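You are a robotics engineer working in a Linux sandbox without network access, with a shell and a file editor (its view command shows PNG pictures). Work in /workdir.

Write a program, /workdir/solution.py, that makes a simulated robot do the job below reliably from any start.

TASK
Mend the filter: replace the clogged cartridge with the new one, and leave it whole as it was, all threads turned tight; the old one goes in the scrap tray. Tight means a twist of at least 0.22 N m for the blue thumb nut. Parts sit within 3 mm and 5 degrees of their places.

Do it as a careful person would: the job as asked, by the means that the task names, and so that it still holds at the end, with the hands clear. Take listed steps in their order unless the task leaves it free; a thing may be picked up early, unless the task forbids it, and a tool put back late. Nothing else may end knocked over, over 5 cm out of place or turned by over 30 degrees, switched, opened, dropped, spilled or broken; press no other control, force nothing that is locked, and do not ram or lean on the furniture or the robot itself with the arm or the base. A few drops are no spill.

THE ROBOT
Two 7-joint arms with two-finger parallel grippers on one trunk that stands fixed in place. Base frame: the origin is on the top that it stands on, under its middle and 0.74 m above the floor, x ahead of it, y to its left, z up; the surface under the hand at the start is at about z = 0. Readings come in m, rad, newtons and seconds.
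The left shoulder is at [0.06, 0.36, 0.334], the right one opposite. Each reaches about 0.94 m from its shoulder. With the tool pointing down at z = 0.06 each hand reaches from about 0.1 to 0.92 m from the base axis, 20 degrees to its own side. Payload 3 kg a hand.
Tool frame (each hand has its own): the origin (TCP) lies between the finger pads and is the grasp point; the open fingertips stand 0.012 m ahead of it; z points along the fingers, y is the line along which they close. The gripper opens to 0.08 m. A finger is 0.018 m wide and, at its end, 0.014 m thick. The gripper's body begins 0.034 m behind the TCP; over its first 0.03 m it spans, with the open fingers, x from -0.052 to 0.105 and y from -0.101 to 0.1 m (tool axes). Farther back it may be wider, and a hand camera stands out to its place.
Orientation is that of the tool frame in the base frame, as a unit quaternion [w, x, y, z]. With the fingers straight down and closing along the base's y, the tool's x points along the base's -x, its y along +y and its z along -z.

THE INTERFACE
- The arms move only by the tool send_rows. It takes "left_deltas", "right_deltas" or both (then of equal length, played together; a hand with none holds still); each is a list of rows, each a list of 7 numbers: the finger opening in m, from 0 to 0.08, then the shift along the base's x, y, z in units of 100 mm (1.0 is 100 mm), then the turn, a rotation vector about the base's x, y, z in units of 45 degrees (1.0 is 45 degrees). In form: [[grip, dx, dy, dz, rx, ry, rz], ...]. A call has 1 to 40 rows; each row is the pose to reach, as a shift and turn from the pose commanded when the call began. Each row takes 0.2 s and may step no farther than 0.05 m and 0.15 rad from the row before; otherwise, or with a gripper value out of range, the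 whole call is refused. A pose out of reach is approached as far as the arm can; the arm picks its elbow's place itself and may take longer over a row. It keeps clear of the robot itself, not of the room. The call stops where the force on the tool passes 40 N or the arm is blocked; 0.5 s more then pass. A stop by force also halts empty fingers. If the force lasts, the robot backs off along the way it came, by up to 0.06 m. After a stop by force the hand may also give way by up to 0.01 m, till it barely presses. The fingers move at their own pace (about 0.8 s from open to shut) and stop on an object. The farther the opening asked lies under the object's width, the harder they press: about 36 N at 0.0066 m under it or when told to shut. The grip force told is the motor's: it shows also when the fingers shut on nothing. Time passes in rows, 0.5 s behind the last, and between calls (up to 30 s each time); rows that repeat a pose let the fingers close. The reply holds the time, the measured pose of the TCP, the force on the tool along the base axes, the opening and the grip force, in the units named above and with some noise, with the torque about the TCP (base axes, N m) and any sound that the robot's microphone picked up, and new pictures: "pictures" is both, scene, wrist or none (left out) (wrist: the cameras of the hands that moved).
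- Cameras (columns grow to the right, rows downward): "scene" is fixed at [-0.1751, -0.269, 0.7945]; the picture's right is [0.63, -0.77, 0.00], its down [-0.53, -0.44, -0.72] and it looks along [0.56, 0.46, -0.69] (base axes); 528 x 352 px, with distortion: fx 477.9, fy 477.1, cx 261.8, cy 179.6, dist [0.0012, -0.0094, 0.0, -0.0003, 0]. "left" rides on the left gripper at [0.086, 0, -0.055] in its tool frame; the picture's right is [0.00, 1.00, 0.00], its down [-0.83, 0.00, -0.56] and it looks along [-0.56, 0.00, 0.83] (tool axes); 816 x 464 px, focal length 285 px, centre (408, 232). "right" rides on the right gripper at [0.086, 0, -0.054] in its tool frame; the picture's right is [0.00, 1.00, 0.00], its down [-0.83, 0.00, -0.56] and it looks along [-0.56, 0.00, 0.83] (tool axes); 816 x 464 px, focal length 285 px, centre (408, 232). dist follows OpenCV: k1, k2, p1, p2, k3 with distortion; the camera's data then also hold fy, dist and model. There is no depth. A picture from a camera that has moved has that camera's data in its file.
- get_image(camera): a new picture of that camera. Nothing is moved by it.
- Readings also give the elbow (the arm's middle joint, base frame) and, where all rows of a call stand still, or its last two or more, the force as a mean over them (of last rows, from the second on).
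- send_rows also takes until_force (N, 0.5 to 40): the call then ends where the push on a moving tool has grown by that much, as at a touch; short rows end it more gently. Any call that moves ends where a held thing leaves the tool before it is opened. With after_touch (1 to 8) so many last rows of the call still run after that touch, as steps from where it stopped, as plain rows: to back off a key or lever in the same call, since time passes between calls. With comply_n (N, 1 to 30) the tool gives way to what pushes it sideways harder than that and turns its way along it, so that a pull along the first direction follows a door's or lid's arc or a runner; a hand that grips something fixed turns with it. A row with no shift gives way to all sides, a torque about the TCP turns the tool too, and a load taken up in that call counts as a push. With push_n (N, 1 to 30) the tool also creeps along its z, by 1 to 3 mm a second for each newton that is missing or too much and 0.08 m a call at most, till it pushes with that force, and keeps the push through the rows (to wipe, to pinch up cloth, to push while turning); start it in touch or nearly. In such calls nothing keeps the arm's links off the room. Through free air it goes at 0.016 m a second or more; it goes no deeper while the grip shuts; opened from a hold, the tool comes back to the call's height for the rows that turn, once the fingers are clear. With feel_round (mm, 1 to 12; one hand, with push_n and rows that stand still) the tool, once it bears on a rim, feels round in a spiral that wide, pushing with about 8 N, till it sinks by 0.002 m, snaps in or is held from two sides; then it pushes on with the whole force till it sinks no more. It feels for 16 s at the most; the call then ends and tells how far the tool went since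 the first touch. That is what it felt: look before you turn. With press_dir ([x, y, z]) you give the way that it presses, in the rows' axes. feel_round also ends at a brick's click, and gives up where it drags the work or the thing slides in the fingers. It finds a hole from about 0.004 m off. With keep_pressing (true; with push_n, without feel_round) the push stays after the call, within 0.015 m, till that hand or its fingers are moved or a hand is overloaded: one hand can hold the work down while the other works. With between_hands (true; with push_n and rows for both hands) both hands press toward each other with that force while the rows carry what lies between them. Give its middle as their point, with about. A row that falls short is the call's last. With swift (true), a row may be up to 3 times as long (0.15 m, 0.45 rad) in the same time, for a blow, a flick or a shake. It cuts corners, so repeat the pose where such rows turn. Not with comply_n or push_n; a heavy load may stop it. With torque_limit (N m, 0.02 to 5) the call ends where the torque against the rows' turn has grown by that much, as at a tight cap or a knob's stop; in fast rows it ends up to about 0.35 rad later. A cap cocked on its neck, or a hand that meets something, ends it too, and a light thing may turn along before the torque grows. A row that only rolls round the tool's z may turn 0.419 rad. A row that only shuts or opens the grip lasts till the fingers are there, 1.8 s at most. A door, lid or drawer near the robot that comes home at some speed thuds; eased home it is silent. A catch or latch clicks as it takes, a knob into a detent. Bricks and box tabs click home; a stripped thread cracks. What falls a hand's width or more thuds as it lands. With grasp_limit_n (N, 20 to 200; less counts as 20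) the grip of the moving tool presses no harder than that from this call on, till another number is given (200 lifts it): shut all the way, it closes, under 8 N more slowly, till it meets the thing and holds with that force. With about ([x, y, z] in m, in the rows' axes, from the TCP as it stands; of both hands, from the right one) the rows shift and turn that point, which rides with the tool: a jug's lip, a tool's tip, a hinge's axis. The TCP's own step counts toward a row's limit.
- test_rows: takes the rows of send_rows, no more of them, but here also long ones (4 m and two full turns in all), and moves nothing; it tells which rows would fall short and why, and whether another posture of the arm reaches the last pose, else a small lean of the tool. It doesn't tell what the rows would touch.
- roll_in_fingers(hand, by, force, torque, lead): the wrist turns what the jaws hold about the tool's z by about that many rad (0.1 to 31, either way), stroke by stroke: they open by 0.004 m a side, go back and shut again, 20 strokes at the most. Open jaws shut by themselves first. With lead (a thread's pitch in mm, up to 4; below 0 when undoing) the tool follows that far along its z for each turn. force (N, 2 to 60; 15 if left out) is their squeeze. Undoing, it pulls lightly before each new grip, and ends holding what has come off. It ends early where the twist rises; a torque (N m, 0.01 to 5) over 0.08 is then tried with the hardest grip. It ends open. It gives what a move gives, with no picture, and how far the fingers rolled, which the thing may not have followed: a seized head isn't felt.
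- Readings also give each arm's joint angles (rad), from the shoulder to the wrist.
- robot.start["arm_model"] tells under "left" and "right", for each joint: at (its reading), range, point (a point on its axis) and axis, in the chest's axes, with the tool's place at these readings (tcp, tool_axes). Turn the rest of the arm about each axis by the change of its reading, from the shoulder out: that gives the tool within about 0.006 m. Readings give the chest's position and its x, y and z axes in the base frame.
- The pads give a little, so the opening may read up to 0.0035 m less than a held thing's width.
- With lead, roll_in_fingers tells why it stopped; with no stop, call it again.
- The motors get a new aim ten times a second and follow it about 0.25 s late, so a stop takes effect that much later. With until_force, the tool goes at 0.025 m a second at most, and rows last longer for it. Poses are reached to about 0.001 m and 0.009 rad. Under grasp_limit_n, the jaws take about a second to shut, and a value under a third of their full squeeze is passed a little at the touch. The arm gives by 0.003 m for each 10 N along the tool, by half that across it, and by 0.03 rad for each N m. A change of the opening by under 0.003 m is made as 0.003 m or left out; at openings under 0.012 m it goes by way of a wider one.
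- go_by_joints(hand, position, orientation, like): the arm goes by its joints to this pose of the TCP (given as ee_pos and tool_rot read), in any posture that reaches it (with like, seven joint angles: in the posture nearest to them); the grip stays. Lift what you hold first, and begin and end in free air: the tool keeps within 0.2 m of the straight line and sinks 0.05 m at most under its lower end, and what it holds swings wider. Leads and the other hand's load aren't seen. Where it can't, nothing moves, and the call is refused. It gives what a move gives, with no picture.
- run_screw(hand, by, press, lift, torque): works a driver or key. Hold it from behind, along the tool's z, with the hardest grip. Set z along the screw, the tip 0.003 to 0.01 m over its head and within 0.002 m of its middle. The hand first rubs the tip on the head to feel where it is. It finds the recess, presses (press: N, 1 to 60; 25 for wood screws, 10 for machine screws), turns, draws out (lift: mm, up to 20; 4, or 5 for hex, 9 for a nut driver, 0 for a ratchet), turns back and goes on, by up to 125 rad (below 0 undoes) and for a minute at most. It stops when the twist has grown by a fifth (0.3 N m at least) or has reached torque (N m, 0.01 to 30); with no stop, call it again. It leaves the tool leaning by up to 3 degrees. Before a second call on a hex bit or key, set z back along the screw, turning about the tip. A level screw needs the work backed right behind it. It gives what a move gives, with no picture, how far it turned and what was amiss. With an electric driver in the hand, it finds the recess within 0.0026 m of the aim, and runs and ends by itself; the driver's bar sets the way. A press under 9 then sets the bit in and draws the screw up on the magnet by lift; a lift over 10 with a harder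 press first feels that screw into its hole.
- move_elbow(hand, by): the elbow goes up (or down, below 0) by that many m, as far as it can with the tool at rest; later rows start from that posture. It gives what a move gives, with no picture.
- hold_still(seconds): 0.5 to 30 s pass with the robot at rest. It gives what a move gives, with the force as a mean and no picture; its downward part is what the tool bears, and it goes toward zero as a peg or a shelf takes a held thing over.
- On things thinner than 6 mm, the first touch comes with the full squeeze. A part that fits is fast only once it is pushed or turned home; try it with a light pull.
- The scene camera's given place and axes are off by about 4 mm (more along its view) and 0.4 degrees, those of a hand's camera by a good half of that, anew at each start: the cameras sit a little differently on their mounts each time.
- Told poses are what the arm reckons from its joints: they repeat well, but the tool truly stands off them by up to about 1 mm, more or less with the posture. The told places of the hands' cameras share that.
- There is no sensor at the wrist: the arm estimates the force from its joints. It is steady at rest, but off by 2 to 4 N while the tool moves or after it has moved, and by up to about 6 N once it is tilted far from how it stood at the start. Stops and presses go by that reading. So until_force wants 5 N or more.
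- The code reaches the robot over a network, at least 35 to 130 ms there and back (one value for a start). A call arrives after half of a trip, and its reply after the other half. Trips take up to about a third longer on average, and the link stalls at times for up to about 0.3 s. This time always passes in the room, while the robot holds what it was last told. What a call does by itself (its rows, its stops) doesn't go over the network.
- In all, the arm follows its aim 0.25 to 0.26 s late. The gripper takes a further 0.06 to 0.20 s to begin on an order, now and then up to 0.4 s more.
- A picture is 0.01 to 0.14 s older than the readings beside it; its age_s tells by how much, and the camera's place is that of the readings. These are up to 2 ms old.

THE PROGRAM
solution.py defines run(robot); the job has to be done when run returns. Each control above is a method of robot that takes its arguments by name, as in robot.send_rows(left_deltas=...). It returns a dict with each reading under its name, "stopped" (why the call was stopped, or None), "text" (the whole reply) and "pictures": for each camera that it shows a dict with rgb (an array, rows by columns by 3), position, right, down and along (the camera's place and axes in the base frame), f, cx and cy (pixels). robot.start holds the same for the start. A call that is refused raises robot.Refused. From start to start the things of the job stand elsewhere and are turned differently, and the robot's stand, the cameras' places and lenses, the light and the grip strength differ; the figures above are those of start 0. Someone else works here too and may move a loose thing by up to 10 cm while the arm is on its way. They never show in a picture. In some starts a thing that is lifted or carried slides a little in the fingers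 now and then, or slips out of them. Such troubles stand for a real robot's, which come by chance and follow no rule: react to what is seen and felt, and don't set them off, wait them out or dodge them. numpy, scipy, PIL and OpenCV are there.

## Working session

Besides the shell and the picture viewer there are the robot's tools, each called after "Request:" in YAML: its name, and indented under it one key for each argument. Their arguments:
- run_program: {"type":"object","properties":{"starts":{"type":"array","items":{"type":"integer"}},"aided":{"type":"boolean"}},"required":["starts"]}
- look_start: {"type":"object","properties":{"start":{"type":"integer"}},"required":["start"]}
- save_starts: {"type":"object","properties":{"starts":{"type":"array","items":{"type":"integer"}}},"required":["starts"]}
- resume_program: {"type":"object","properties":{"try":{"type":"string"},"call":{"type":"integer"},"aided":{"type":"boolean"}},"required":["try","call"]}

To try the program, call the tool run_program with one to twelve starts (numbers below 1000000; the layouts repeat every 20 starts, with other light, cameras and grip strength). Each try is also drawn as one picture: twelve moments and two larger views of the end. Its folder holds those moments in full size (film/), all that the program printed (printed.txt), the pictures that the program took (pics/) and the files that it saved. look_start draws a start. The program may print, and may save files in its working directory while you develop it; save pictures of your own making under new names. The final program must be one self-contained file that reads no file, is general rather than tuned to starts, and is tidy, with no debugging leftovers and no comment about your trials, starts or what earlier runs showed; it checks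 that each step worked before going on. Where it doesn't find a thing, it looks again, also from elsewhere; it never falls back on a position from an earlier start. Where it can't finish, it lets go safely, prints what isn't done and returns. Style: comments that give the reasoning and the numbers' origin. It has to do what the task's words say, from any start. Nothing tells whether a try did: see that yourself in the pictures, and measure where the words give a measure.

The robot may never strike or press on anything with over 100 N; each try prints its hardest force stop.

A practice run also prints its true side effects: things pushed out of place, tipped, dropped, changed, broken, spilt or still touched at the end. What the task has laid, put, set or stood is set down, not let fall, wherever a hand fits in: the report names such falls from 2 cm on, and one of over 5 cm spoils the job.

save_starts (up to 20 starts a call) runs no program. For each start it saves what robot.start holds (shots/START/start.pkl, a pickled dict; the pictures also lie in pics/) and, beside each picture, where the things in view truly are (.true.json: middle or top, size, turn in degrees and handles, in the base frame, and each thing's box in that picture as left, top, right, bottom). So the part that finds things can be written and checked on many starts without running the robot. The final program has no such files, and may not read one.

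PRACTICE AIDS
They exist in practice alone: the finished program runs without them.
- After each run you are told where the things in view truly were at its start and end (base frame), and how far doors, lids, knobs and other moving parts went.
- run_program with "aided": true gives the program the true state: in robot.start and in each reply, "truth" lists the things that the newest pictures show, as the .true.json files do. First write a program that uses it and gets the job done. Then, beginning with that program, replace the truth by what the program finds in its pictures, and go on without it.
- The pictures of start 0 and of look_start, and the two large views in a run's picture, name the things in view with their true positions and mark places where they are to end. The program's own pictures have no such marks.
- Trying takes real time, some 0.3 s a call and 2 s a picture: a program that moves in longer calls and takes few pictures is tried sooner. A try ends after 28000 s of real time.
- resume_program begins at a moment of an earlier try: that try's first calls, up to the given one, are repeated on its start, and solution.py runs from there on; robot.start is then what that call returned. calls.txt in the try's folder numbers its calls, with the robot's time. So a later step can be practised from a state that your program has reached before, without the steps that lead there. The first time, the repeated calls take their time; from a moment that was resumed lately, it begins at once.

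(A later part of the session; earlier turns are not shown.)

```bash
cd /workdir; sed -n 1,400p dev/p3.py
```

```text
# ---------------------------------------------------------------- looking
SEEN = .33    # fit quality: a thing that is there scores 0.45 or more, chance 0.25 or less


def end_shift(part, pose, other):
    """How far a part's ends lie from where they were."""
    swing = (unit(pose[3:]) - unit(other[3:])) * part.height / 2
    return max(np.linalg.norm(pose[:3] - other[:3] + side * swing) for side in (-1, 1))


def fit_at_rest(part, views, pose):
    """Fit a part that rests within a few mm of pose. Returns its pose and the fit's quality."""
    swing = .03 if abs(pose[5]) < .999 else 1e-4
    found, quality = refine(views, part_model(part), pose, (.003, .003, .001, swing, swing, swing))
    return np.r_[found[:2], pose[2], unit(found[3:])], quality


def track(part, view, pose, least=SEEN):
    """The exact pose of a part that is still where it was, else None."""
    found, quality = fit_at_rest(part, [view], pose)
    return found if quality > least and end_shift(part, found, pose) < .006 else None


def right_way_up(part, views, pose):
    """A standing part's outline is much the same either way up. What tells is its last mark, the
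    dome's hole or the nut's collar: that scores over 0.5 where it is, and under 0.1 where it isn't."""
    if part not in ONE_WAY or abs(pose[5]) < .9:
        return pose

    def mark(pose, eye, count):
        return [column[-(count // 3):] for column in part_model(part)(pose, eye, count)]

    axis = pose[3:] * np.sign(pose[5]) * part.marks[-1][2]
    mark_up, mark_down = (fit_at_rest(part, views, np.r_[pose[:3], way * axis])[0] for way in (1, -1))
    return mark_up if refine(views, mark, mark_up, [.001] * 3 + [.01] * 3, (2, 1.5))[1] > .25 else mark_down


def slipped(hold, axes, slip):
    """A hold after a slip between the pads: (down, aside, across the pads, swing about their line)."""
    across = np.array([0., 1., 0.])
    down = unit(-axes[2] * (1 - across))
    swing = Rotation.from_rotvec(slip[..., 3:] * across)
    shift = slip[..., :3] @ np.array([down, np.cross(down, across), across])
    return np.concatenate([swing.apply(hold[:3]) + shift, swing.apply(hold[3:])], -1)


class Eyes:
    """Finds the things with the right hand's camera and keeps the bench up to date."""

    def __init__(self, hand, bench):
        self.hand, self.arm, self.bench = hand, hand.arm, bench
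        self.mount = np.zeros(6)

    def look(self):
        reply = self.arm.robot.get_image(camera=self.arm.side)
        opening = self.arm.opening + (.005 if self.hand.part else 0)    # the pads give round a held part
        return View(reply['pictures'][self.arm.side], self.arm.tcp, opening, self.mount)

    def look_at(self, point, height=.21, yaw=0.):
        """Look down on a point, from as near above it as the upright hand gets clear of the walls."""
        tcp = np.r_[within_arm(point, .32, .72), height]
        tcp[:2] = min(tcp[0], self.bench.board[0] + .17), max(tcp[1], -.37)
        off = point[:2] - tcp[:2]
        if np.hypot(*off) > .03:    # the camera looks 34 degrees ahead: turn it toward the point
            yaw = np.arctan2(off[1], off[0])
        wrist = np.clip(wrist_angle(tcp, yaw, 'right'), *WRIST_FREE)
        try:
            self.hand.travel(Plan(tcp, tool_axes(bearing(tcp) - wrist)))
        except Blocked as why:
            print(f'Looking from where the hand got to: {why}.')
        return self.look()

    def lookouts(self, first=None):
        """Pictures from above a likely place, then of the whole board from three sides."""
        if first is not None:
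            yield self.look_at(first, .26)
        along = plan_axes(self.bench.board[2])[1][:2]
        for turn in (-.8, .8, 2.2):
            for offset in (-.1, .1, -.25, .28):
                point = within_arm(self.bench.board[:2] + offset * along, .32, .72)
                yield self.look_at(point, .32, bearing(point) + turn)

    def flat_guesses(self, step):
        """Places on the board and up to 0.13 m round it, short of the leaflet with its pictures of the parts."""
        xy = grid(np.arange(.08, self.bench.board[0] + .2, step), np.arange(-.55, .75, step))
        return xy[within(xy, self.bench.board, BOARD_HALF, -.13)]

    def survey(self):
        """Find the board and the whole filter on it, and calibrate the camera on the filter."""
        guesses = grid(np.arange(.2, .55, .01), np.arange(-.3, .45, .01), np.arange(-.35, .36, .035))
        for y in (.09, -.05, .25):
            self.arm.go(np.array([.3, y, .33]), tool_axes(0.), rest=1)
            view = self.look()
            board, quality = best_fit([view], board_model, scan(view, board_model, guesses, 4, 8), (.01, .01, .03))
            if quality > SEEN:
                break
        else:
            raise Setback('the board is not to be seen')
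        self.bench.board = board
        self.find_head(view)
        self.calibrate()
        view.remount(self.mount)
        self.bench.board = refine([view], board_model, board, (.003, .003, .01))[0]
        self.find_tray(view)

    def calibrate(self):
        """The camera sits up to some mm off its told place. Pictures of one thing from opposite
        sides and two heights show by how much, since the error turns with the hand."""
        head, model = self.bench.head, self.head_as_seen()
        views = [self.look_at(head, height, bearing(head) + turn)
                 for height, turn in ((.3, -1.5), (.3, 1.6), (.205, 1.6), (.205, .05), (.205, -1.5))]
        found, _ = refine(views, model, np.r_[head, np.zeros(6)], [.005, .005, .03] + [.003] * 3 + [.005] * 3,
                          (14, 11, 9, 7, 5, 4, 3, 2, 1.5, 1.5), free_mount=True)
        if min(refine([view], model, found[:3], [1e-5] * 3, [1.5])[1] for view in views) < SEEN:
            raise Setback('the pictures of the filter disagree')
        self.mount = found[3:]
        self.bench.move_head(found[:3])

    def find_flat(self, name, model, last, view, yaws, tint=None):
        """Find the head or the tray: where it was last, else anywhere, else from elsewhere."""
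        for view in chain([view], self.lookouts(last)):
            if last is not None:
                place, quality = refine([view], model, last, (.003, .003, .03))
                if quality > SEEN:
                    return place
            xy = self.flat_guesses(.007)
            guesses = np.vstack([np.column_stack([xy, np.full(len(xy), yaw)]) for yaw in yaws])
            place, quality = best_fit([view], model, scan(view, model, guesses, 2.2, 6), (.005, .005, .1))
            if quality > SEEN and (tint is None or view.tint(model(place, view.eye, 8)[0]) > tint):
                return place
        raise Setback(f'the {name} is not to be seen')

    def head_as_seen(self):
        stack = self.bench.stack
        return head_model(*stack[2:] or stack)    # the dome blurs what is in it

    def find_head(self, view):
        yaws = np.radians(np.arange(-90, 90, 7.5))
        self.bench.move_head(self.find_flat('filter', self.head_as_seen(), self.bench.head, view, yaws))

    def find_tray(self, view):
        yaws = np.radians(np.arange(-45, 45, 7.5))
        self.bench.tray = self.find_flat('tray', tray_model, self.bench.tray, view, yaws, tint=.6)    # it is red

    def on_rod(self, part, view):
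        """The pose of a part that sits on the rod at any height, or None."""
        model, head = part_model(part), self.bench.head
        guesses = np.array([standing(part, head, foot) for foot in np.arange(part.seat - .002, ROD_TOP, .001)])
        pose, quality = best_fit([view], model, scan(view, model, guesses, 2, 3),
                                 (.0005, .0005, .003, .003, .003, 1e-4))
        low, high = part.tint
        if quality > SEEN and low < view.tint(hull(part, pose, .8)) < high:
            return np.r_[pose[:3], UP]
        return None

    def hide_others(self, view, part, nearer_than=np.inf):
        shapes = self.bench.head_shapes() + [hull(p, pose) for p, pose in self.bench.poses.items() if p is not part]
        for points in shapes:
            if np.linalg.norm(points - view.eye, axis=1).min() < nearer_than:
                view.hide(points)

    def candidates(self, part, view):
        """Poses, best first, at which a part may stand or lie in this picture."""
        self.hide_others(view, part)
        model, fits = part_model(part), []
        ends = [UP, -UP] if part in ONE_WAY else [UP]
        sides = plan_axes(np.radians(np.arange(0, 180, 9)))[0]
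        for step, height, axes in ((.0035, part.height / 2, ends), (.005, part.radius, sides)):
            xy = self.flat_guesses(step)
            middles = np.column_stack([xy, self.bench.level(xy) + height])
            middles = middles[view.free[view.cells(view.pixels(middles))] > 0]
            middles = middles[np.linalg.norm(middles - view.eye, axis=1) < .48]    # farther off it is too small
            if len(middles):
                guesses = np.vstack([np.hstack([middles, np.tile(axis, (len(middles), 1))]) for axis in axes])
                fits += [refine([view], model, guess, (.004, .004, .003, .1, .1, .1))
                         for guess in scan(view, model, guesses, 1.8, 10, .015)]
        low, high = part.tint
        return [pose for pose, quality in sorted(fits, key=lambda fit: -fit[1])
                if quality > SEEN - .05 and low < view.tint(hull(part, pose, .8)) < high]

    def confirm(self, part, guess):
        """Take a closer look at a candidate from two sides. Returns its pose, or None."""
        views = [self.look_at(guess, yaw=bearing(guess) + turn) for turn in (-.8, .9)]
        for view in views:
            self.hide_others(view, part, np.linalg.norm(guess[:3] - view.eye) - part.radius)
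        fits = []
        for way in (1, -1) if part in ONE_WAY else (np.copysign(1, guess[5]),):
            pose, quality = refine(views, part_model(part), np.r_[guess[:3], way * unit(guess[3:])],
                                   (.005, .005, .004, .1, .1, .1), (9, 7, 5, 3, 2, 1.5))
            # A part seldom leans on something, and such a fit has more freedom: it has to be clearly better.
            fits += [(np.r_[pose[:3], unit(pose[3:])], quality - .12),
                     fit_at_rest(part, views, self.bench.resting(part, pose))]
        pose, quality = max(fits, key=lambda fit: fit[1])
        return right_way_up(part, views, pose) if quality > SEEN else None

    def search(self, part, last):
        """Look for a part that isn't where it was: first on the rod, then all over the bench."""
        bench = self.bench
        if last is not None and np.hypot(*(last[:2] - bench.head[:2])) < .06:
            pose = self.on_rod(part, self.look_at(bench.head))
            if pose is not None:
                bench.poses[part] = pose
                bench.stack.append(part)
                return
        rejected = []
        for view in self.lookouts(last):
            fresh = [guess for guess in self.candidates(part, view)
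                     if sum(end_shift(part, guess, other) < .015 for other in rejected) < 2]
            for guess in fresh[:3]:
                pose = self.confirm(part, guess)
                if pose is not None:
                    bench.poses[part] = pose
                    return
                rejected.append(guess)

    def check_hold(self):
        """See how the held part really sits in the fingers, for it may have slid. Returns the picture."""
        view, part, hold = self.look(), self.hand.part, self.hand.hold

        def model(slip, eye, count):
            return part_model(part)(in_base(slipped(hold, view.tool, slip), view.tcp, view.tool), eye, count)

        # From so near, one picture hardly tells a shift aside from a slide down. A part mostly stays
        # put or slides straight down, so the freer a fit is, the better it has to be.
        slides = grid(np.arange(0, .021, .002), [0], [0], [0])
        swings = grid(np.arange(-.004, .021, .002), np.arange(-.008, .009, .002), [0], np.arange(-.6, .61, .05))
        trials = ((slides[:1], (.0005, .0004, .0003, .005), 0),
                  (slides, (.002, .0004, .0003, .005), .05),
                  (scan(view, model, swings, 3, 3), (.003, .003, .0003, .05), .17))
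        fits = [(best_fit([view], model, guesses, spread), handicap) for guesses, spread, handicap in trials]
        (slip, quality), _ = max(fits, key=lambda fit: fit[0][1] - fit[1])
        if quality > SEEN - .05:
            self.hand.hold = slipped(hold, view.tool, slip)
        if part is not DOME:    # the camera sees through that
            view.hide(hull(part, self.hand.pose()))
        return view


# ---------------------------------------------------------------- handling
class Hand:
    """One hand, the part that it holds, and the plan that it set out for last."""

    def __init__(self, robot, side):
        self.arm = Arm(robot, side)
        self.part = self.hold = self.plan = None

    def pose(self):
        return in_base(self.hold, self.arm.tcp, self.arm.axes)

    def foot_height(self):
        return self.pose()[2] - self.part.height / 2

    def clear_height(self, axes):
        """The TCP's height at which the hand and its load pass 0.015 m over the rod."""
        points = hand_corners(OPEN)
        if self.part:
            points = np.vstack([points, hull(self.part, self.hold)])
        return ROD_TOP + .015 - lowest(points, axes)

    def rise_clear(self, *axes):
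        """Go straight up to where the hand is clear, as it is turned now and with these axes."""
        height = max(self.clear_height(turned) for turned in (self.arm.aim_axes, *axes))
        if self.arm.aim[2] < height - .005:
            self.arm.rise(height, step=.02)
        return height

    def travel(self, plan):
        """Go up, and across to above the plan's place."""
        arm, legs = self.arm, [plan]
        yaws, tilts, sways = np.transpose([tool_angles(arm.aim_axes), tool_angles(plan.axes)])
        if np.hypot(tilts, sways).max() > .3 and abs(yaws[1] - yaws[0]) > .8:
            # A tilted hand would sweep a wide circle: turn it upright, half way and well within reach.
            middle = within_arm((arm.aim + plan.tcp) / 2, .4, .62, arm.side)
            legs = [Plan(middle, tool_axes(yaw)) for yaw in yaws] + legs
        height = self.rise_clear(*(leg.axes for leg in legs))
        self.plan = plan
        if not self.part:
            arm.grip = OPEN
        for leg in legs:
            arm.go(np.r_[leg.tcp[:2], max(height, plan.tcp[2])], leg.axes, rest=int(leg is plan))

    def grip(self, part, hold):
        """Shut the fingers, which centre the part between them and square it."""
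        self.arm.jaws(0.)
        if abs(self.arm.opening - 2 * part.radius + .002) > .0045:    # the pads give by up to 3.5 mm
            raise Setback(f'the fingers did not close round the {part.name}')
        self.part, self.hold = part, np.r_[hold[:3] * [1, 0, 1], unit(hold[3:] * [1, 0, 1])]

    def carrying(self, foot, yaw):
        """The plan that holds the part upright with its foot there, with the tool at that yaw."""
        axes = tool_axes(yaw, upright_tilt(self.hold))
        return Plan(foot + self.part.height / 2 * UP - axes @ self.hold[:3], axes)

    def touch_down(self, plan):
        """Lower the part till it bears. One that has slid in the fingers does so up to 0.016 m early."""
        arm = self.arm
        touched = (arm.move(plan.tcp + .012 * UP, step=.005, until_force=8)
                   or arm.move(plan.tcp - .008 * UP, step=.002, until_force=6))
        if not touched or arm.tcp[2] > plan.tcp[2] + .016:
            raise Blocked(f'the {self.part.name} did not come to rest where it should')

    def let_go(self):
        """Open the fingers round the part. Returns its pose."""
        part, pose = self.part, self.pose()
        self.part = self.hold = None
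        self.arm.jaws(gape(part))
        return pose

    def note_loss(self):
        """If the fingers have lost their part, return it with the pose that it should have."""
        if not self.part or not self.arm.is_empty():
            return {}
        lost = {self.part: self.pose()}
        self.part = self.hold = None
        return lost


# ---------------------------------------------------------------- the job
WHOLE = [NEW, PLATE, DOME, NUT]
THREAD_START = .163            # the nut's foot, where it lies loose on the rod's thread
STROKE = np.radians(300)       # of the wrist's 328 degrees
STROKE_RISE = .00104           # an M8 thread's pitch of 1.25 mm, over one stroke
TIGHT = .45                    # N m: twice what is asked, as the reading is rough; the head turns at 0.7
MOST_STEPS = 80                # the job takes 15 steps, and a setback about 4 more
MOST_BLOCKS = 8                # an arm that is blocked again and again had better stop
# Each hand waits beside the board on its own side; they meet over its near edge.
WAITING = {'left': np.array([.36, .68, .32]), 'right': np.array([.36, -.39, .32])}
MEETING = np.array([.38, 0, .33])


class Job:
    def __init__(self, robot):
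        self.bench, self.hand, self.helper = Bench(), Hand(robot, 'right'), Hand(robot, 'left')
        self.arm, self.eyes = self.hand.arm, Eyes(self.hand, self.bench)
        self.sound = 0                # how many parts of WHOLE have been seen to sit right
        self.missing = {NEW: None}    # parts to look for, each with the place where it was last
        self.doubt = False            # whether things may have moved since they were seen

    # ------------------------------------------------------------ the order of the work
    def run(self):
        blocks = 0
        for _ in range(MOST_STEPS):
            try:
                if self.step():
                    return True
            except Setback as why:
                print(f'Setback: {why}.')
                self.doubt = True
                if isinstance(why, Blocked):
                    self.bench.spoilt += [hand.plan for hand in (self.hand, self.helper) if hand.plan]
                    blocks += 1
                    if blocks == MOST_BLOCKS:
                        break
        return False

    def step(self):
        """Do the one thing that the state of the work calls for. Returns True when all is done."""
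        bench, stack = self.bench, self.bench.stack
        if bench.tray is None:
            self.arm.rise(.32)    # out from under the shelf
            self.park_helper()
            self.eyes.survey()
        elif self.doubt:
            self.take_stock()
        elif self.missing:
            self.find_missing()
        elif stack == WHOLE[:self.sound + 1] and len(stack) > self.sound and self.finish(stack[-1]):
            self.sound += 1
        elif len(stack) > self.sound:
            self.take_off(stack[-1])
        elif not bench.in_tray(OLD):
            self.scrap()
        elif self.sound < len(WHOLE):
            self.put_on(WHOLE[self.sound])
        else:
            self.eyes.find_tray(self.eyes.look_at(bench.tray, .26))
            self.look_over(OLD)
            return bench.in_tray(OLD)
        return False

    def park_helper(self):
        """The left hand goes round its own pedestal to where it waits."""
        arm, place = self.helper.arm, WAITING['left']
        if np.linalg.norm(arm.tcp - place) > .02:
            arm.rise(place[2])
            for point in (np.array([.44, .36, place[2]]), place):
                arm.go(point, DOWN)

    def take_stock(self):
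        """After a setback: free the hands, then see again where everything is."""
        bench = self.bench
        for hand in (self.hand, self.helper):
            self.missing.update(hand.note_loss())
            if hand.arm.grip == 0 and not hand.part:
                hand.arm.jaws(hand.arm.opening + .012)
        if self.helper.part:
            self.helper_sets_down()
        self.park_helper()
```

```bash
cd /workdir; sed -n 400,780p dev/p3.py
```

```text
        self.park_helper()
        if self.hand.part:
            self.set_down()
        self.eyes.find_head(self.eyes.look_at(bench.head, .26))
        self.eyes.find_tray(self.eyes.look_at(bench.tray, .26))
        for part in bench.loose_parts():
            self.look_over(part)
        self.doubt = False

    def look_over(self, part):
        """Check that a loose part is where it was; else it counts as missing."""
        last = self.bench.poses[part]
        view = self.eyes.look_at(last)
        pose = track(part, view, last)
        if pose is None:
            self.missing[part] = self.bench.take(part)
        else:
            self.bench.poses[part] = right_way_up(part, [view], pose)

    def find_missing(self):
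        for part, last in list(self.missing.items()):
            self.eyes.search(part, last)
            if part in self.bench.poses:
                del self.missing[part]
        if self.missing:
            raise Lost(' and the '.join(part.name for part in self.missing) + ' cannot be found')

    # ------------------------------------------------------------ picking up and setting down
    def choose_grasp(self, part, uses, without=()):
        """The best grip, as (plan, hold), for the first use that any grip serves. A use judges a hold."""
        options = grasps(self.bench, part, self.bench.obstacles([part, *without]))
        for use in uses:
            unfit = set()
            for plan, hold in options:
                kind = tuple(hold.round(2))    # many grips differ only by a turn about the part's axis
                if kind not in unfit and use(hold):
                    return plan, hold
                unfit.add(kind)
        return None

    def can_set_down(self, part, *choice):
        """The use of setting a part down in that way."""
        return lambda hold: placement(self.bench.without(part), part, hold, *choice)

    def pick(self, part, plan, hold):
        """Grip a part and lift it, checking on the way down that it is still there."""
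        hand, arm, bench, eyes = self.hand, self.arm, self.bench, self.eyes

        def sight(view, least=SEEN):
            found = track(part, view, bench.poses[part], least)
            if found is None:
                raise Setback(f'the {part.name} is no longer where it was')
            return found

        planned = bench.poses[part]
        bench.poses[part] = sight(eyes.look_at(planned, yaw=tool_angles(plan.axes)[0]))
        tcp = plan.tcp + bench.poses[part][:3] - planned[:3]
        hand.travel(Plan(tcp, plan.axes))
        arm.jaws(gape(part))
        sightings = []
        for height, least in ((.04, SEEN), (0, .2)):    # from very near, the dome's outline is faint
            arm.lower(tcp + height * UP)
            sightings.append(sight(eyes.look(), least))
        seen = in_tool(np.mean(sightings, 0), arm.tcp, arm.axes)
        seen[3:] *= np.sign(seen[3:] @ hold[3:])    # of two like ends, the plan says which is the top
        hand.grip(part, seen)
        bench.take(part)
        arm.rise(arm.aim[2] + .01, step=.004)
        hand.rise_clear()

    def choose_spot(self, keep_clear):
        """Where the held part goes: the clogged cartridge into the tray, and upright if the hold allows."""
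        part, hold = self.hand.part, self.hand.hold
        for into_tray in (True, False) if part is OLD else (False,):
            for stance in (UPRIGHT, LYING, UPTURNED):
                for keep in (keep_clear, ()):
                    if plan := placement(self.bench, part, hold, stance, into_tray, keep):
                        return plan, into_tray
        raise Setback(f'there is no room for the {part.name}')

    def set_down(self, keep_clear=()):
        """Set the held part down, and let go only at the touch."""
        hand, bench, part = self.hand, self.bench, self.hand.part
        for _ in range(3):    # till neither the hold nor the tray has changed on the way
            plan, into_tray = self.choose_spot(keep_clear)
            hand.travel(plan)
            hold, tray = hand.hold, bench.tray
            view = self.eyes.check_hold()
            if into_tray:
                self.eyes.find_tray(view)
            if end_shift(part, hand.hold, hold) < .003 and np.hypot(*(bench.tray - tray)[:2]) < .008:
                break
        hand.travel(plan)
        hand.touch_down(plan)
        bench.poses[part] = bench.resting(part, hand.let_go())
        self.look_over(part)

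    def bring_within_grip(self, part, uses):
        """No grip of a part serves these uses. Stand it up, turn it over, lay it elsewhere or clear round it."""
        uses = [*uses, self.can_set_down(part), is_upturned, self.can_set_down(part, LYING)]
        if grasp := self.choose_grasp(part, uses):
            self.pick(part, *grasp)
            return self.turn_over() if is_upturned(grasp[1]) else self.set_down()
        for other in self.bench.loose_parts():
            freed = other is not part and self.choose_grasp(part, uses, without=[other])
            grasp = freed and self.choose_grasp(other, [self.can_set_down(other, UPRIGHT), self.can_set_down(other, LYING)])
            if grasp:
                self.pick(other, *grasp)
                return self.set_down(keep_clear=[footprint(freed[0])])
        raise Lost(f'{part.name} cannot be gripped')

    def turn_over(self):
        """Hand the upturned part to the left hand, which takes it by its top and stands it on the board."""
        hand, helper, part = self.hand, self.helper, self.hand.part
        hand.travel(Plan(MEETING, DOWN))
        self.eyes.check_hold()
        # The part's top is turned to the left. The right fingers close from above and below it,
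        # the left ones from before and behind, so they pass each other.
        upturning = tool_axes(0., wrap(upright_tilt(hand.hold) + np.pi))
        hand.arm.go(MEETING, Rotation.from_rotvec([np.pi / 2, 0, 0]).as_matrix() @ upturning, rest=1)
        pose, axes = hand.pose(), tool_axes(np.pi / 2, np.pi / 2)
        tcp = pose[:3] + (part.height / 2 - part.depth) * pose[3:]
        helper.arm.go(np.array([.44, .36, MEETING[2]]))
        helper.arm.grip = gape(part)
        helper.arm.go(tcp + .08 * pose[3:], axes)
        helper.arm.go(tcp, step=.005, until_force=10)
        helper.grip(part, in_tool(pose, helper.arm.tcp, helper.arm.axes))
        hand.let_go()
        self.helper_sets_down()

    def helper_sets_down(self):
        hand, helper, part = self.hand, self.helper, self.helper.part
        if np.linalg.norm(hand.arm.tcp - helper.arm.tcp) < .15:
            hand.arm.go(hand.arm.aim - [0, .1, 0], step=.02)
        hand.arm.go(WAITING['right'], DOWN)
        helper.arm.go(np.r_[helper.arm.aim[:2], MEETING[2]], DOWN)
        plan = placement(self.bench, part, helper.hold, side='left')
        if plan is None:
            raise Setback(f'there is no room for the {part.name}')
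        helper.travel(plan)
        helper.touch_down(plan)
        self.missing[part] = helper.let_go()
        self.park_helper()

    # ------------------------------------------------------------ taking the filter apart
    def take_off(self, part):
        """Take the top part off the rod and stand it on the board."""
        if part is OLD:
            return self.scrap()
        if part is NUT:
            self.unscrew()
        elif grasp := self.choose_grasp(part, [self.can_set_down(part)]):
            self.pick(part, *grasp)
        else:
            raise Lost(f'{part.name} cannot be gripped')
        # The tall dome must leave the hand room to set the flat plate down.
        spot = PLATE in self.bench.stack and placement(self.bench, PLATE, np.r_[0, 0, PLATE.height / 2, -UP])
        self.set_down(keep_clear=[footprint(spot)] if part is DOME and spot else ())

    def scrap(self):
        self.eyes.find_tray(self.eyes.look_at(self.bench.tray, .26))
        uses = [self.can_set_down(OLD, stance, True) for stance in (UPRIGHT, LYING)]
        grasp = self.choose_grasp(OLD, uses)
        if grasp is None:
            return self.bring_within_grip(OLD, uses)
        self.pick(OLD, *grasp)
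        self.set_down()

    def inspect(self, part, yaw=0.):
        """See how a part sits on the rod. Returns how far it is above its seat."""
        bench, eyes = self.bench, self.eyes
        view = eyes.look_at(bench.head, .215, yaw)
        eyes.find_head(view)
        pose = eyes.on_rod(part, view)
        if pose is None:
            self.missing[part] = bench.take(part)
            raise Setback(f'the {part.name} is not on the rod')
        bench.poses[part] = pose
        return pose[2] - part.height / 2 - part.seat

    def reach_nut(self, wrist):
        """Bring the open fingers round the nut on the rod, with the wrist at that angle.
        Returns how far the nut is above its seat."""
        arm, bench = self.arm, self.bench
        gap = self.inspect(NUT, bearing(bench.head) - wrist)
        tcp = np.r_[bench.head[:2], NUT.seat + gap + NUT.height - NUT.depth]
        arm.go(np.r_[tcp[:2], arm.aim[2]])
        arm.roll(arm.wrist - wrist)
        arm.jaws(.05)
        arm.lower_exactly(tcp)
        if track(NUT, self.eyes.look(), bench.poses[NUT]) is None:
            raise Setback('the thumb nut is no longer where it was')
        return gap

    def unscrew(self):
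        """Undo the nut stroke by stroke, following its thread, and lift it off once it is free."""
        hand, arm = self.hand, self.arm
        foot = NUT.seat + self.reach_nut(WRIST_STOPS[1] - .28)
        for _ in range(12):
            arm.jaws(0.)
            arm.roll(STROKE, STROKE_RISE)
            foot += STROKE_RISE
            if foot > THREAD_START - .0007:
                # While the thread holds, the arm gives to a pull of 4 mm: that takes 13 N,
                # and the filter weighs 18 N.
                before = arm.tcp[2]
                arm.rise(arm.aim[2] + .004, rest=1)
                if arm.tcp[2] - before > .0022 and arm.force[2] > -8:
                    hand.grip(NUT, np.r_[0, 0, NUT.height / 2 - NUT.depth, -UP])
                    self.bench.take(NUT)
                    return hand.rise_clear()
                arm.rise(arm.aim[2] - .004)
            arm.jaws(.046)
            arm.roll(-STROKE)
        raise Setback('the thumb nut does not come off')

    # ------------------------------------------------------------ building it up again
    def put_on(self, part):
        grasp = self.choose_grasp(part, [fits_over_rod])
        if grasp is None:
            return self.bring_within_grip(part, [fits_over_rod])
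        self.pick(part, *grasp)
        if not (self.thread_on() or self.thread_on()):
            raise Setback(f'the {part.name} does not go down the rod')
        self.bench.stack.append(part)
        self.bench.poses[part] = np.r_[self.hand.let_go()[:3], UP]

    def thread_on(self):
        """Lower the held part over the rod. Returns whether it got all the way down."""
        hand, arm, bench, part = self.hand, self.arm, self.bench, self.hand.part
        seat = THREAD_START if part is NUT else part.seat

        def on_rod(foot, yaw):
            return hand.carrying(np.r_[bench.head[:2], foot], yaw)

        room = bench.room(*on_rod(seat, YAWS), gape(part), bench.obstacles(at_rod=True))
        yaw = YAWS[np.argmax(np.minimum(room, AMPLE_ROOM) - .004 * np.abs(YAWS))]
        hand.travel(on_rod(seat, yaw))
        place, quality = refine([self.eyes.check_hold()], self.eyes.head_as_seen(), bench.head, (.002, .002, .02))
        if quality < SEEN or not fits_over_rod(hand.hold):
            raise Setback(f'the filter has moved, or the {part.name} has turned in the fingers')
        bench.move_head(place)
        # The tight places: the rod's tip for the flat parts, the last 25 mm for the long ones.
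        long = part.height > .05
        arm.go(*on_rod(ROD_TOP + .012, yaw), step=.005)
        arm.lower_exactly(on_rod(seat + .028 if long else ROD_TOP + .003, yaw).tcp)
        if self.sink(seat) < .0015:
            return True
        self.eyes.check_hold()    # a part that has slid in the fingers only seems to be caught
        return self.peck(seat) if long else hand.foot_height() - seat < .005 or self.feel(seat)

    def sink(self, seat):
        """Go down gently to the touch. Returns how far the held part's foot is still above its seat."""
        gap = self.hand.foot_height() - seat
        self.arm.move(self.arm.aim - (gap + .004) * UP, step=.0015, until_force=6)
        return self.hand.foot_height() - seat

    def feel(self, seat):
        """The rod's tip and the step under its thread catch a flat part 10 mm or more above its seat.
        A steady push mostly slides it off them. Else it feels round, which may drag the filter a little."""
        still = np.zeros((4, 3))
        for spiral in ({}, {'feel_round': 3}) * 3:
            self.arm.send(still, still, push_n=6, press_dir=[0, 0, -1], **spiral)
            if self.hand.foot_height() - seat < .005 or self.sink(seat) < .005:
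                return True
        return False

    def peck(self, seat):
        """A long part would swing in the fingers if it were rubbed round. It is lifted off
        where it catches, and tried again a little to the side."""
        hand, arm, part = self.hand, self.arm, self.hand.part
        shifts = np.vstack([radius * plan_axes(np.arange(count) * 2 * np.pi / count)[0]
                            for radius, count in ((.0011, 6), (.0022, 9))])
        gap = hand.foot_height() - seat
        for _ in range(3):    # the dome can catch at the rod's tip, the cup's rim and the rod's step
            if gap < .0015:
                return True
            caught, start = gap, Plan(arm.aim + .002 * UP, arm.aim_axes)
            # At the cup's rim the dome's top is on the rod already: only its foot may go sideways.
            at_rim = part is DOME and .004 < gap < .012
            top = in_base(hand.hold, *start)[:3] + part.height / 2 * UP
            for shift in shifts:
                swing = Rotation.from_rotvec(np.cross(shift, UP) / part.height * at_rim).as_matrix()
                arm.go(arm.aim + .002 * UP)
                arm.go(top + swing @ (start.tcp - top) if at_rim else start.tcp + shift, swing @ start.axes)
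                gap = self.sink(seat)
                if gap < max(caught - .0015, .0015):
                    break
            else:
                break
        return gap < .0035    # so near its seat, the look that follows decides

    def finish(self, part):
        """Make sure that the part on top of the rod sits right; the nut is screwed tight first."""
        if part is NUT:
            self.screw_down()
        gap = self.inspect(part)
        if gap < (.002 if part in (DOME, NUT) else .003):    # the dome can catch only 3 mm above its seat
            return True
        print(f'The {part.name} sits {gap * 1000:.1f} mm too high, so it comes off again.')
        self.sound -= part is NUT    # the dome under it is in doubt too
        return False

    def screw_down(self):
        arm, wound_back = self.arm, WRIST_STOPS[0] + .3
        gap = self.reach_nut(wound_back)
        seated = arm.aim - gap * UP
        for _ in range(16):
            arm.jaws(0.)
            # The torque stop comes late in fast strokes, so the last 2.8 mm are turned at half speed.
            pace, limit = (.41, .5) if gap > .0028 else (.2, .3)
            sinking, wrist = STROKE_RISE * (gap > -.0005), arm.wrist
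            stopped = arm.roll(-STROKE, -sinking, pace, torque_limit=limit)
            gap -= sinking * (arm.wrist - wrist) / STROKE
            arm.jaws(.046)
            if stopped:
                arm.go(seated + gap * UP, tool_axes(tool_angles(arm.axes)[0]))
                if self.tighten():
                    return
            arm.roll(arm.wrist - wound_back)
        raise Setback('the thumb nut does not draw tight')

    def tighten(self):
        """A moving arm's torque reading is rough, so the twist is tried in small steps, each read at
        rest: from that reading, and from the tool's lag behind its aim, which is 0.03 rad for each N m."""
        arm, twists = self.arm, [0]
        arm.roll(arm.wrist + 1.)
        arm.jaws(0.)
        while len(twists) < 14 and min(twists[-2:]) < TIGHT and twists[-1] < .65:
            arm.roll(-np.radians(4))
            lag = Rotation.from_matrix(arm.axes @ arm.aim_axes.T).as_rotvec()[2]
            twists.append((lag / .03 + arm.torque[2]) / 2)
        arm.jaws(.046)
        if twists[-1] >= TIGHT:
            print(f'The thumb nut is tight, at about {twists[-1]:.2f} N m.')
        return twists[-1] >= TIGHT

    def leave(self, hand):
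        """End with an empty hand, clear of the work. A part that is still held is set down first,
        if need be wherever it first bears."""
        arm = hand.arm
        hand.note_loss()
        if hand.part:
            with suppress(Setback):
                self.set_down() if hand is self.hand else self.helper_sets_down()
        if hand.part:
            with suppress(Setback):
                arm.move(arm.aim * [1, 1, 0], step=.005, until_force=6)
            hand.let_go()
        if arm.grip == 0:
            arm.jaws(arm.opening + .012)
        arm.rise(max(arm.aim[2], .3), step=.02)


def is_upturned(hold):
    return hold[5] > .7


def run(robot):
    job, done = Job(robot), False
    try:
        done = job.run()
    except Lost as why:
        print(f'The {why}.')
    for hand in (job.helper, job.hand):
        try:
            job.leave(hand)
        except Setback as why:
            print(f'The {hand.arm.side} hand could not get clear: {why}.')
    if done:
        print('The filter is mended, and the clogged cartridge is in the tray.')
    else:
        undone = [f'fitting the {part.name}' for part in WHOLE[job.sound:]]
        undone += [] if job.bench.in_tray(OLD) else ['scrapping the clogged cartridge']
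        print('Not done:', ', '.join(undone))
```

```bash
cd /workdir; cat dev/common.py; cat dev/t2.py; cat dev/t9.py; cat dev/wrap2.py; cat dev/mk.sh; cat dev/x_drop.py; ls runs shots
```

```text
import json,pickle,numpy as np
def truth(s):
    T={}
    for c in ['scene','left','right']:
        j=json.load(open(f'/workdir/shots/{s}/pics/000_{c}.true.json'))
        for t in j['things']:
            if 'centre' in t: T[t['name']]=t
    return T
def start(s): return pickle.load(open(f'/workdir/shots/{s}/start.pkl','rb'))
import glob,os
from PIL import Image, ImageDraw
def montage(ims,cols,out,scale=1):
    ims=[Image.fromarray(i) if isinstance(i,np.ndarray) else i for i in ims]
    w=int(max(i.size[0] for i in ims)*scale); h=int(max(i.size[1] for i in ims)*scale)
    rows=(len(ims)+cols-1)//cols
    M=Image.new('RGB',(w*cols,h*rows))
    for k,i in enumerate(ims): M.paste(i.resize((int(i.size[0]*scale),int(i.size[1]*scale)),Image.LANCZOS),((k%cols)*w,(k//cols)*h))
    M.save(out)
def shots(run,pat='*'):
    return [dict(pickle.load(open(f,'rb')),name=os.path.basename(f)) for f in sorted(glob.glob(f'/workdir/runs/{run}*/shot_{pat}.pkl'))]
def label(rgb,t):
    im=Image.fromarray(np.ascontiguousarray(rgb)); ImageDraw.Draw(im).text((3,3),t,fill=(255,255,0)); return im
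def ray(pic,u,v):
    return np.array(pic['along'])+np.array(pic['right'])*(u-pic['cx'])/pic['f']+np.array(pic['down'])*(v-pic['cy'])/pic['f']
def onz(pic,u,v,z):
    d=ray(pic,u,v); p=np.array(pic['position']); return p+d*(z-p[2])/d[2]
def proj(pic,P):
    d=np.asarray(P,float)-np.array(pic['position']); w=d@np.array(pic['along'])
    return np.stack([pic['cx']+pic['f']*(d@np.array(pic['right']))/w,pic['cy']+pic['f']*(d@np.array(pic['down']))/w],-1)
import cv2
def ortho(pic,z,x0,x1,y0,y1,res):
    xs=np.arange(x1,x0,-res); ys=np.arange(y1,y0,-res)
    X,Y=np.meshgrid(xs,ys,indexing='ij'); P=np.stack([X,Y,np.full_like(X,z)],-1)
    uv=proj(pic,P).astype(np.float32); w=(P-pic['position'])@pic['along']; uv[w<=0]=-10
    return cv2.remap(pic['rgb'],uv[...,0]-.5,uv[...,1]-.5,cv2.INTER_LINEAR)
def scatter(x,y,c,title,size=(520,420)):
    im=Image.new('RGB',size,'white'); d=ImageDraw.Draw(im); x,y,c=map(np.asarray,(x,y,c))
    X=lambda v:40+(v-x.min())/np.ptp(x)*(size[0]-55); Y=lambda v:size[1]-25-(v-y.min())/np.ptp(y)*(size[1]-50)
    for v in np.linspace(x.min(),x.max(),7): d.line([X(v),20,X(v),size[1]-25],fill=(225,225,225)); d.text((X(v)-12,size[1]-20),f'{v:.3g}',fill='black')
    for v in np.linspace(y.min(),y.max(),7): d.line([40,Y(v),size[0]-15,Y(v)],fill=(225,225,225)); d.text((2,Y(v)-5),f'{v:.3g}',fill='black')
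    m=np.abs(c).max()
    for k in np.argsort(np.abs(c)):
        t=c[k]/m; col=(int(200+55*t) if t>0 else int(200*(1+t)),int(200*(1-abs(t))),int(200-55*t) if t<0 else int(200*(1-t)))
        d.ellipse([X(x[k])-2,Y(y[k])-2,X(x[k])+2,Y(y[k])+2],fill=col)
    d.text((45,4),f'{title} (red +{m:.3g}, blue -)',fill='black'); return im
import sys,time; sys.path.insert(0,'dev')
from vt import *
class FR:
    def __init__(s): s.start=start(0)
def bench_at(s, upto):
    """The bench of layout s after the parts down to `upto` came off."""
    T=truth(s); J=Job(FR()); b=J.bench; t=T['scrap tray']; b.tray=place(t,90)
    b.board=np.r_[b.tray[:2]-.225*plan_axes(b.tray[2])[1][:2],b.tray[2]]; b.move_head(place(T['filter head'],90)); b.poses[NEW]=np.r_[T['new cartridge']['centre'],UP]
    for part in (NUT,DOME,PLATE,OLD)[:upto]:
        if part is NUT: hold=np.r_[0,0,NUT.height/2-NUT.depth,-UP]
        else: g,hold=J.choose_grasp(part,[J.can_set_down(part,UPRIGHT,part is OLD)])
        b.take(part); J.hand.part,J.hand.hold=part,hold
        spot = PLATE in b.stack and placement(b, PLATE, np.r_[0, 0, PLATE.height / 2, -UP])
        p,_=J.choose_spot([footprint(spot)] if part is DOME and spot else ()); b.poses[part]=b.resting(part,in_base(hold,*p))
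    J.hand.part=None
    return J
if __name__=='__main__':
    J=bench_at(7,4); b=J.bench
    for a in range(0,180,15):
        b.poses[NEW]=np.r_[.259,-.316,.029,np.cos(np.radians(a)),np.sin(np.radians(a)),0]
        g=grasps(b,NEW,b.obstacles([NEW]))
        print(a,len(g),[np.degrees(tool_angles(p.axes)).round().tolist() for p,h in g[:3]], bool(J.choose_grasp(NEW,[fits_over_rod])))
import sys; sys.path.insert(0,'dev')
from vt import *
R=pickle.load(open('dev/postures.pkl','rb'))
def bends(tcp,axes,side='right'):
    out=wrist_place(tcp,axes,side)-SHOULDERS[side]; span=np.linalg.norm(out,axis=-1)
    pitch=np.arcsin(out[...,2]/span)-np.arccos(np.clip((span**2+.393**2-.327**2)/(2*span*.393),-1,1))-.21
    ahead=unit(out*[1,1,0]); a=axes[...,2]
    under=np.sin(pitch)[...,None]*ahead-np.cos(pitch)[...,None]*UP
    return np.sum(a*under,-1),np.sum(a*np.cross(UP,ahead),-1)
def swivel(r):
    w=wrist_place(r['tcp'],r['axes'],'right')-SHOULDERS['right']; e=r['elbow']-SHOULDERS['right']; u=unit(w); l=unit(np.cross(UP,u)); 
    return np.degrees(np.arctan2(e@l,e@np.cross(u,l)))
if __name__=='__main__':
  rows=[]
  for r in R:
    b,l=bends(r['tcp'],r['axes']); y,t,s=tool_angles(r['axes'])
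    rows.append((np.degrees(np.arcsin(b)),np.degrees(np.arcsin(l)),np.degrees(np.hypot(t,s)),swivel(r),np.degrees(r['q'][4]),np.degrees(r['q'][5]),np.degrees(r['q'][6]-wrist_angle(r['tcp'],y,'right')),r['elbow'][1],r['elbow'][2]))
  rows=np.array(rows)
  montage([scatter(rows[:,i],rows[:,j],rows[:,k],t) for i,j,k,t in ((0,1,3,'b,l: swivel'),(0,1,4,'b,l: q5'),(0,1,6,'b,l: q7err'),(3,7,4,'swivel, elbow y: q5'),(0,5,3,'b,q6: swivel'),(4,6,3,'q5,q7err: swivel'))],3,'dev/a.png')


# ---- development wrapper (never part of the final file) ----
import pickle as _pk, time as _tm, traceback as _tb, sys as _sys, builtins as _b
_run = run
_T0 = _tm.time()
DEV = {'truth': {}, 'n': 0, 'state': {}, 'log': None, 'calls': 0, 'job': None}
_SHORT = {'blue thumb nut': 'nut', 'filter dome': 'dome', 'pressure plate': 'plate', 'clogged cartridge': 'old', 'new cartridge': 'new', 'filter head': 'head', 'scrap tray': 'tray', 'filter board': 'board'}
def LOG(*a):
    if DEV['log'] is None: DEV['log'] = open('log.txt', 'w')
    _b.print(*a, file=DEV['log'], flush=True)
def print(*a):
    LOG('PRINT', *a); t = ' '.join(map(str, a)); DEV.setdefault('said', []).append(t[:40])
    if DEV['said'].count(t[:40]) <= 3: _b.print(f"#{DEV['calls']}", t.split('; the commanded')[0])
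def _who(depth):
    fr = _sys._getframe(depth); who = []
    while fr and fr.f_code.co_name not in ('run', 'step'):
        who.append(fr.f_code.co_name); fr = fr.f_back
    return who
_refine = refine
def refine(views, model, guess, spread, *a, **k):
    x, q = _refine(views, model, guess, spread, *a, **k); w = _who(2)
    if w and w[0] not in ('<listcomp>', 'best_fit', 'candidates'):
        LOG(f"      fit {'<'.join(w[:3])} q={q:.2f} x={np.round(x[:3] * 1000, 1).tolist()} {np.round(x[3:], 3).tolist()} d={np.round((x - guess)[:3] * 1000, 1).tolist()}")
    return x, q
_best = best_fit
def best_fit(views, model, guesses, spread):
    x, q = _best(views, model, guesses, spread)
    if x is not None: LOG(f"      best {'<'.join(_who(2)[:3])} q={q:.2f} x={np.round(x[:3] * 1000, 1).tolist()} {np.round(x[3:], 3).tolist()} d={np.round((x - guesses[0])[:3] * 1000, 1).tolist()}")
    return x, q
_init = Job.__init__
def _init2(self, robot): _init(self, robot); DEV['job'] = self
Job.__init__ = _init2
def _snapshot():
    j = DEV['job']
    if j is None: return None
    b = j.bench
    return dict(board=b.board, tray=b.tray, head=b.head, stack=[p.name for p in b.stack], poses={p.name: v.copy() for p, v in b.poses.items()}, mount=j.eyes.mount, held=j.hand.part and j.hand.part.name, hold=j.hand.hold, sound=j.sound, missing={p.name: v for p, v in j.missing.items()}, grip=j.arm.grip)
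class _Spy:
    def __init__(s, robot):
        s.r = robot; s.start = robot.start; s.Refused = robot.Refused; s.told = {}
        s.eat(robot.start)
    def eat(s, r):
        DEV['state'].update({k: v for k, v in r.items() if k not in ('pictures', 'arm_model', 'truth')})
        out = []
        for t in r.get('truth', []) or []:
            n = _SHORT.get(t['name'])
            if n and 'centre' in t:
                DEV['truth'][n] = t
                o = s.told.get(n)
                if o is not None and (np.abs(np.array(o['centre']) - t['centre']).max() > .0015 or abs(o['tilt'] - t['tilt']) > 1.5 or (n in ('head', 'tray') and abs(o['yaw'] - t['yaw']) > 1.5)):
                    out.append(f"{n}={t['centre']} tilt {t['tilt']} yaw {t['yaw']}"); s.told[n] = t
                elif o is None: s.told[n] = t
        return out
    def __getattr__(s, name):
        f = getattr(s.r, name)
        def call(**kw):
            who = [w for w in _who(2) if w not in ('send', 'move', 'look')]
            try: r = f(**kw)
            except s.Refused as e:
                print('   REFUSED', name, e); raise
            DEV['calls'] += 1
            ch = s.eat(r); S = DEV['state']
            if name == 'get_image':
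                DEV['n'] += 1; cam = kw['camera']
                _pk.dump({'pic': r['pictures'][cam], 'r': dict(S), 'truth': dict(DEV['truth']), 'cam': cam, 'call': DEV['calls'], 'job': _snapshot()}, open(f"shot_{DEV['n']:03d}_{'-'.join(who[:3])}.pkl", 'wb'))
                LOG(f"  #{DEV['calls']} shot {DEV['n']} {'<'.join(who[:4])}", *(['||'] + ch if ch else []))
                return r
            h = 'left' if 'left_deltas' in kw or kw.get('hand') == 'left' else 'right'
            ex = [l.split('; the commanded')[0] for l in r['text'].split('\n') if not l.startswith(('left_', 'right_', 'chest', 't:', 'stops so far', 'head pan', 'left joints', 'right joints'))]
            q = S[h + '_joint angles']
            LOG(f"  #{DEV['calls']} t={S['t']:.0f}/{_tm.time() - _T0:.0f} {h[0]} {'<'.join(who[:4])} p={np.round(np.array(S[h + '_ee_pos']) * 1000, 1).tolist()} F={[float(f) for f in S[h + '_contact_force']]} Tz={S[h + '_torque'][2]} w={S[h + '_gripper_width']} q4={q[3]:.2f} q7={q[6]:.2f} q3={q[2]:.1f} ey={S[h + '_elbow'][1]:.2f}", *ex, *(['||'] + ch if ch else []))
            return r
        return call
def run(robot):
    try: _run(_Spy(robot))
    except Exception: print('CRASH', _tb.format_exc()[-900:])
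    _b.print(f"t={DEV['state']['t']:.0f} real={_tm.time() - _T0:.0f} calls={DEV['calls']}")
cat dev/p1.py dev/p2.py dev/p3.py dev/wrap2.py $@ > solution.py; python -c "import solution"


# ---- recovery practice (development only): the harness itself lets go of a carried part now and then ----
_S = dict(left=None, part=None, drops=0, rng=None)
_send = Arm.send
def _send2(self, shifts, turns, **options):
    j = DEV['job']
    if _S['rng'] is None: _S['rng'] = np.random.default_rng(int(self.robot.start['pictures']['right']['rgb'].sum()))
    rng = _S['rng']
    if self.side != 'right' or not j.hand.part:
        if self.side == 'right': _S['part'] = None
        return _send(self, shifts, turns, **options)
    if _S['part'] is not j.hand.part:
        _S['part'] = j.hand.part
        _S['left'] = int(rng.integers(8, 40)) if rng.random() < .35 and _S['drops'] < 3 else None
    if _S['left'] is None: return _send(self, shifts, turns, **options)
    if _S['left'] >= len(shifts) or 'push_n' in options:
        _S['left'] -= len(shifts); _S['left'] = max(_S['left'], 0)
        return _send(self, shifts, turns, **options)
    k = _S['left']; _S['left'] = None; _S['drops'] += 1
    n = min(len(shifts), k + 3)
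    rows = np.column_stack([np.where(np.arange(n) >= k, min(.08, 2 * j.hand.part.radius + .012), 0), np.divide(shifts[:n], .1), np.divide(turns[:n], np.pi / 4)])
    self.robot.send_rows(right_deltas=rows.tolist(), pictures='none')
    self.robot.hold_still(seconds=1.)
    self.read(self.robot.send_rows(right_deltas=[[0] * 7], pictures='none'))
    self.aim, self.aim_axes = self.tcp, self.axes
    t = DEV['truth'].get(_SHORT[{'dome': 'filter dome', 'thumb nut': 'blue thumb nut'}.get(j.hand.part.name, j.hand.part.name)], {})
    _b.print(f"#{DEV['calls']} DROP {j.hand.part.name} from {self.tcp.round(2).tolist()} -> {t.get('centre')} tilt {t.get('tilt')}")
    LOG('PRINT DROP', j.hand.part.name)
    if self.is_empty(): raise Setback('x')
    raise Setback('regripped')
Arm.send = _send2
runs:
002_start0
003_start0
004_start8
005_start2
006_start2
007_start1
008_start1
009_start1
010_start0
010_start7
011_start10
011_start11
011_start13
011_start3
011_start4
011_start5
011_start6
011_start9
012_start2
012_start6
013_start6
014_start0
014_start1
014_start10
014_start12
014_start16
014_start2
014_start3
014_start4
014_start5
014_start7
014_start8
014_start9
015_start0
015_start12
016_start10
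016_start16
016_start3
016_start31
016_start34
016_start35
016_start37
016_start38
016_start39
016_start5
016_start7
016_start9
017_start10
018_start9
019_start9
020_start40
020_start41
020_start42
020_start44
020_start46
020_start48
020_start51
020_start52
020_start53
020_start54
020_start55
020_start57
021_start60
021_start61
021_start62
021_start63
021_start65
021_start67
021_start69
021_start70
021_start73
021_start76
021_start78
021_start79
022_start100
022_start101
022_start102
022_start103
022_start104
022_start105
022_start106
022_start107
022_start108
022_start109
022_start110
022_start111
023_start107
023_start111
024_start111
025_start111
026_start111
027_start111
028_start0
029_start3

shots:
0
1
10
11
12
13
14
15
16
17
18
19
2
3
4
5
6
7
8
9
```

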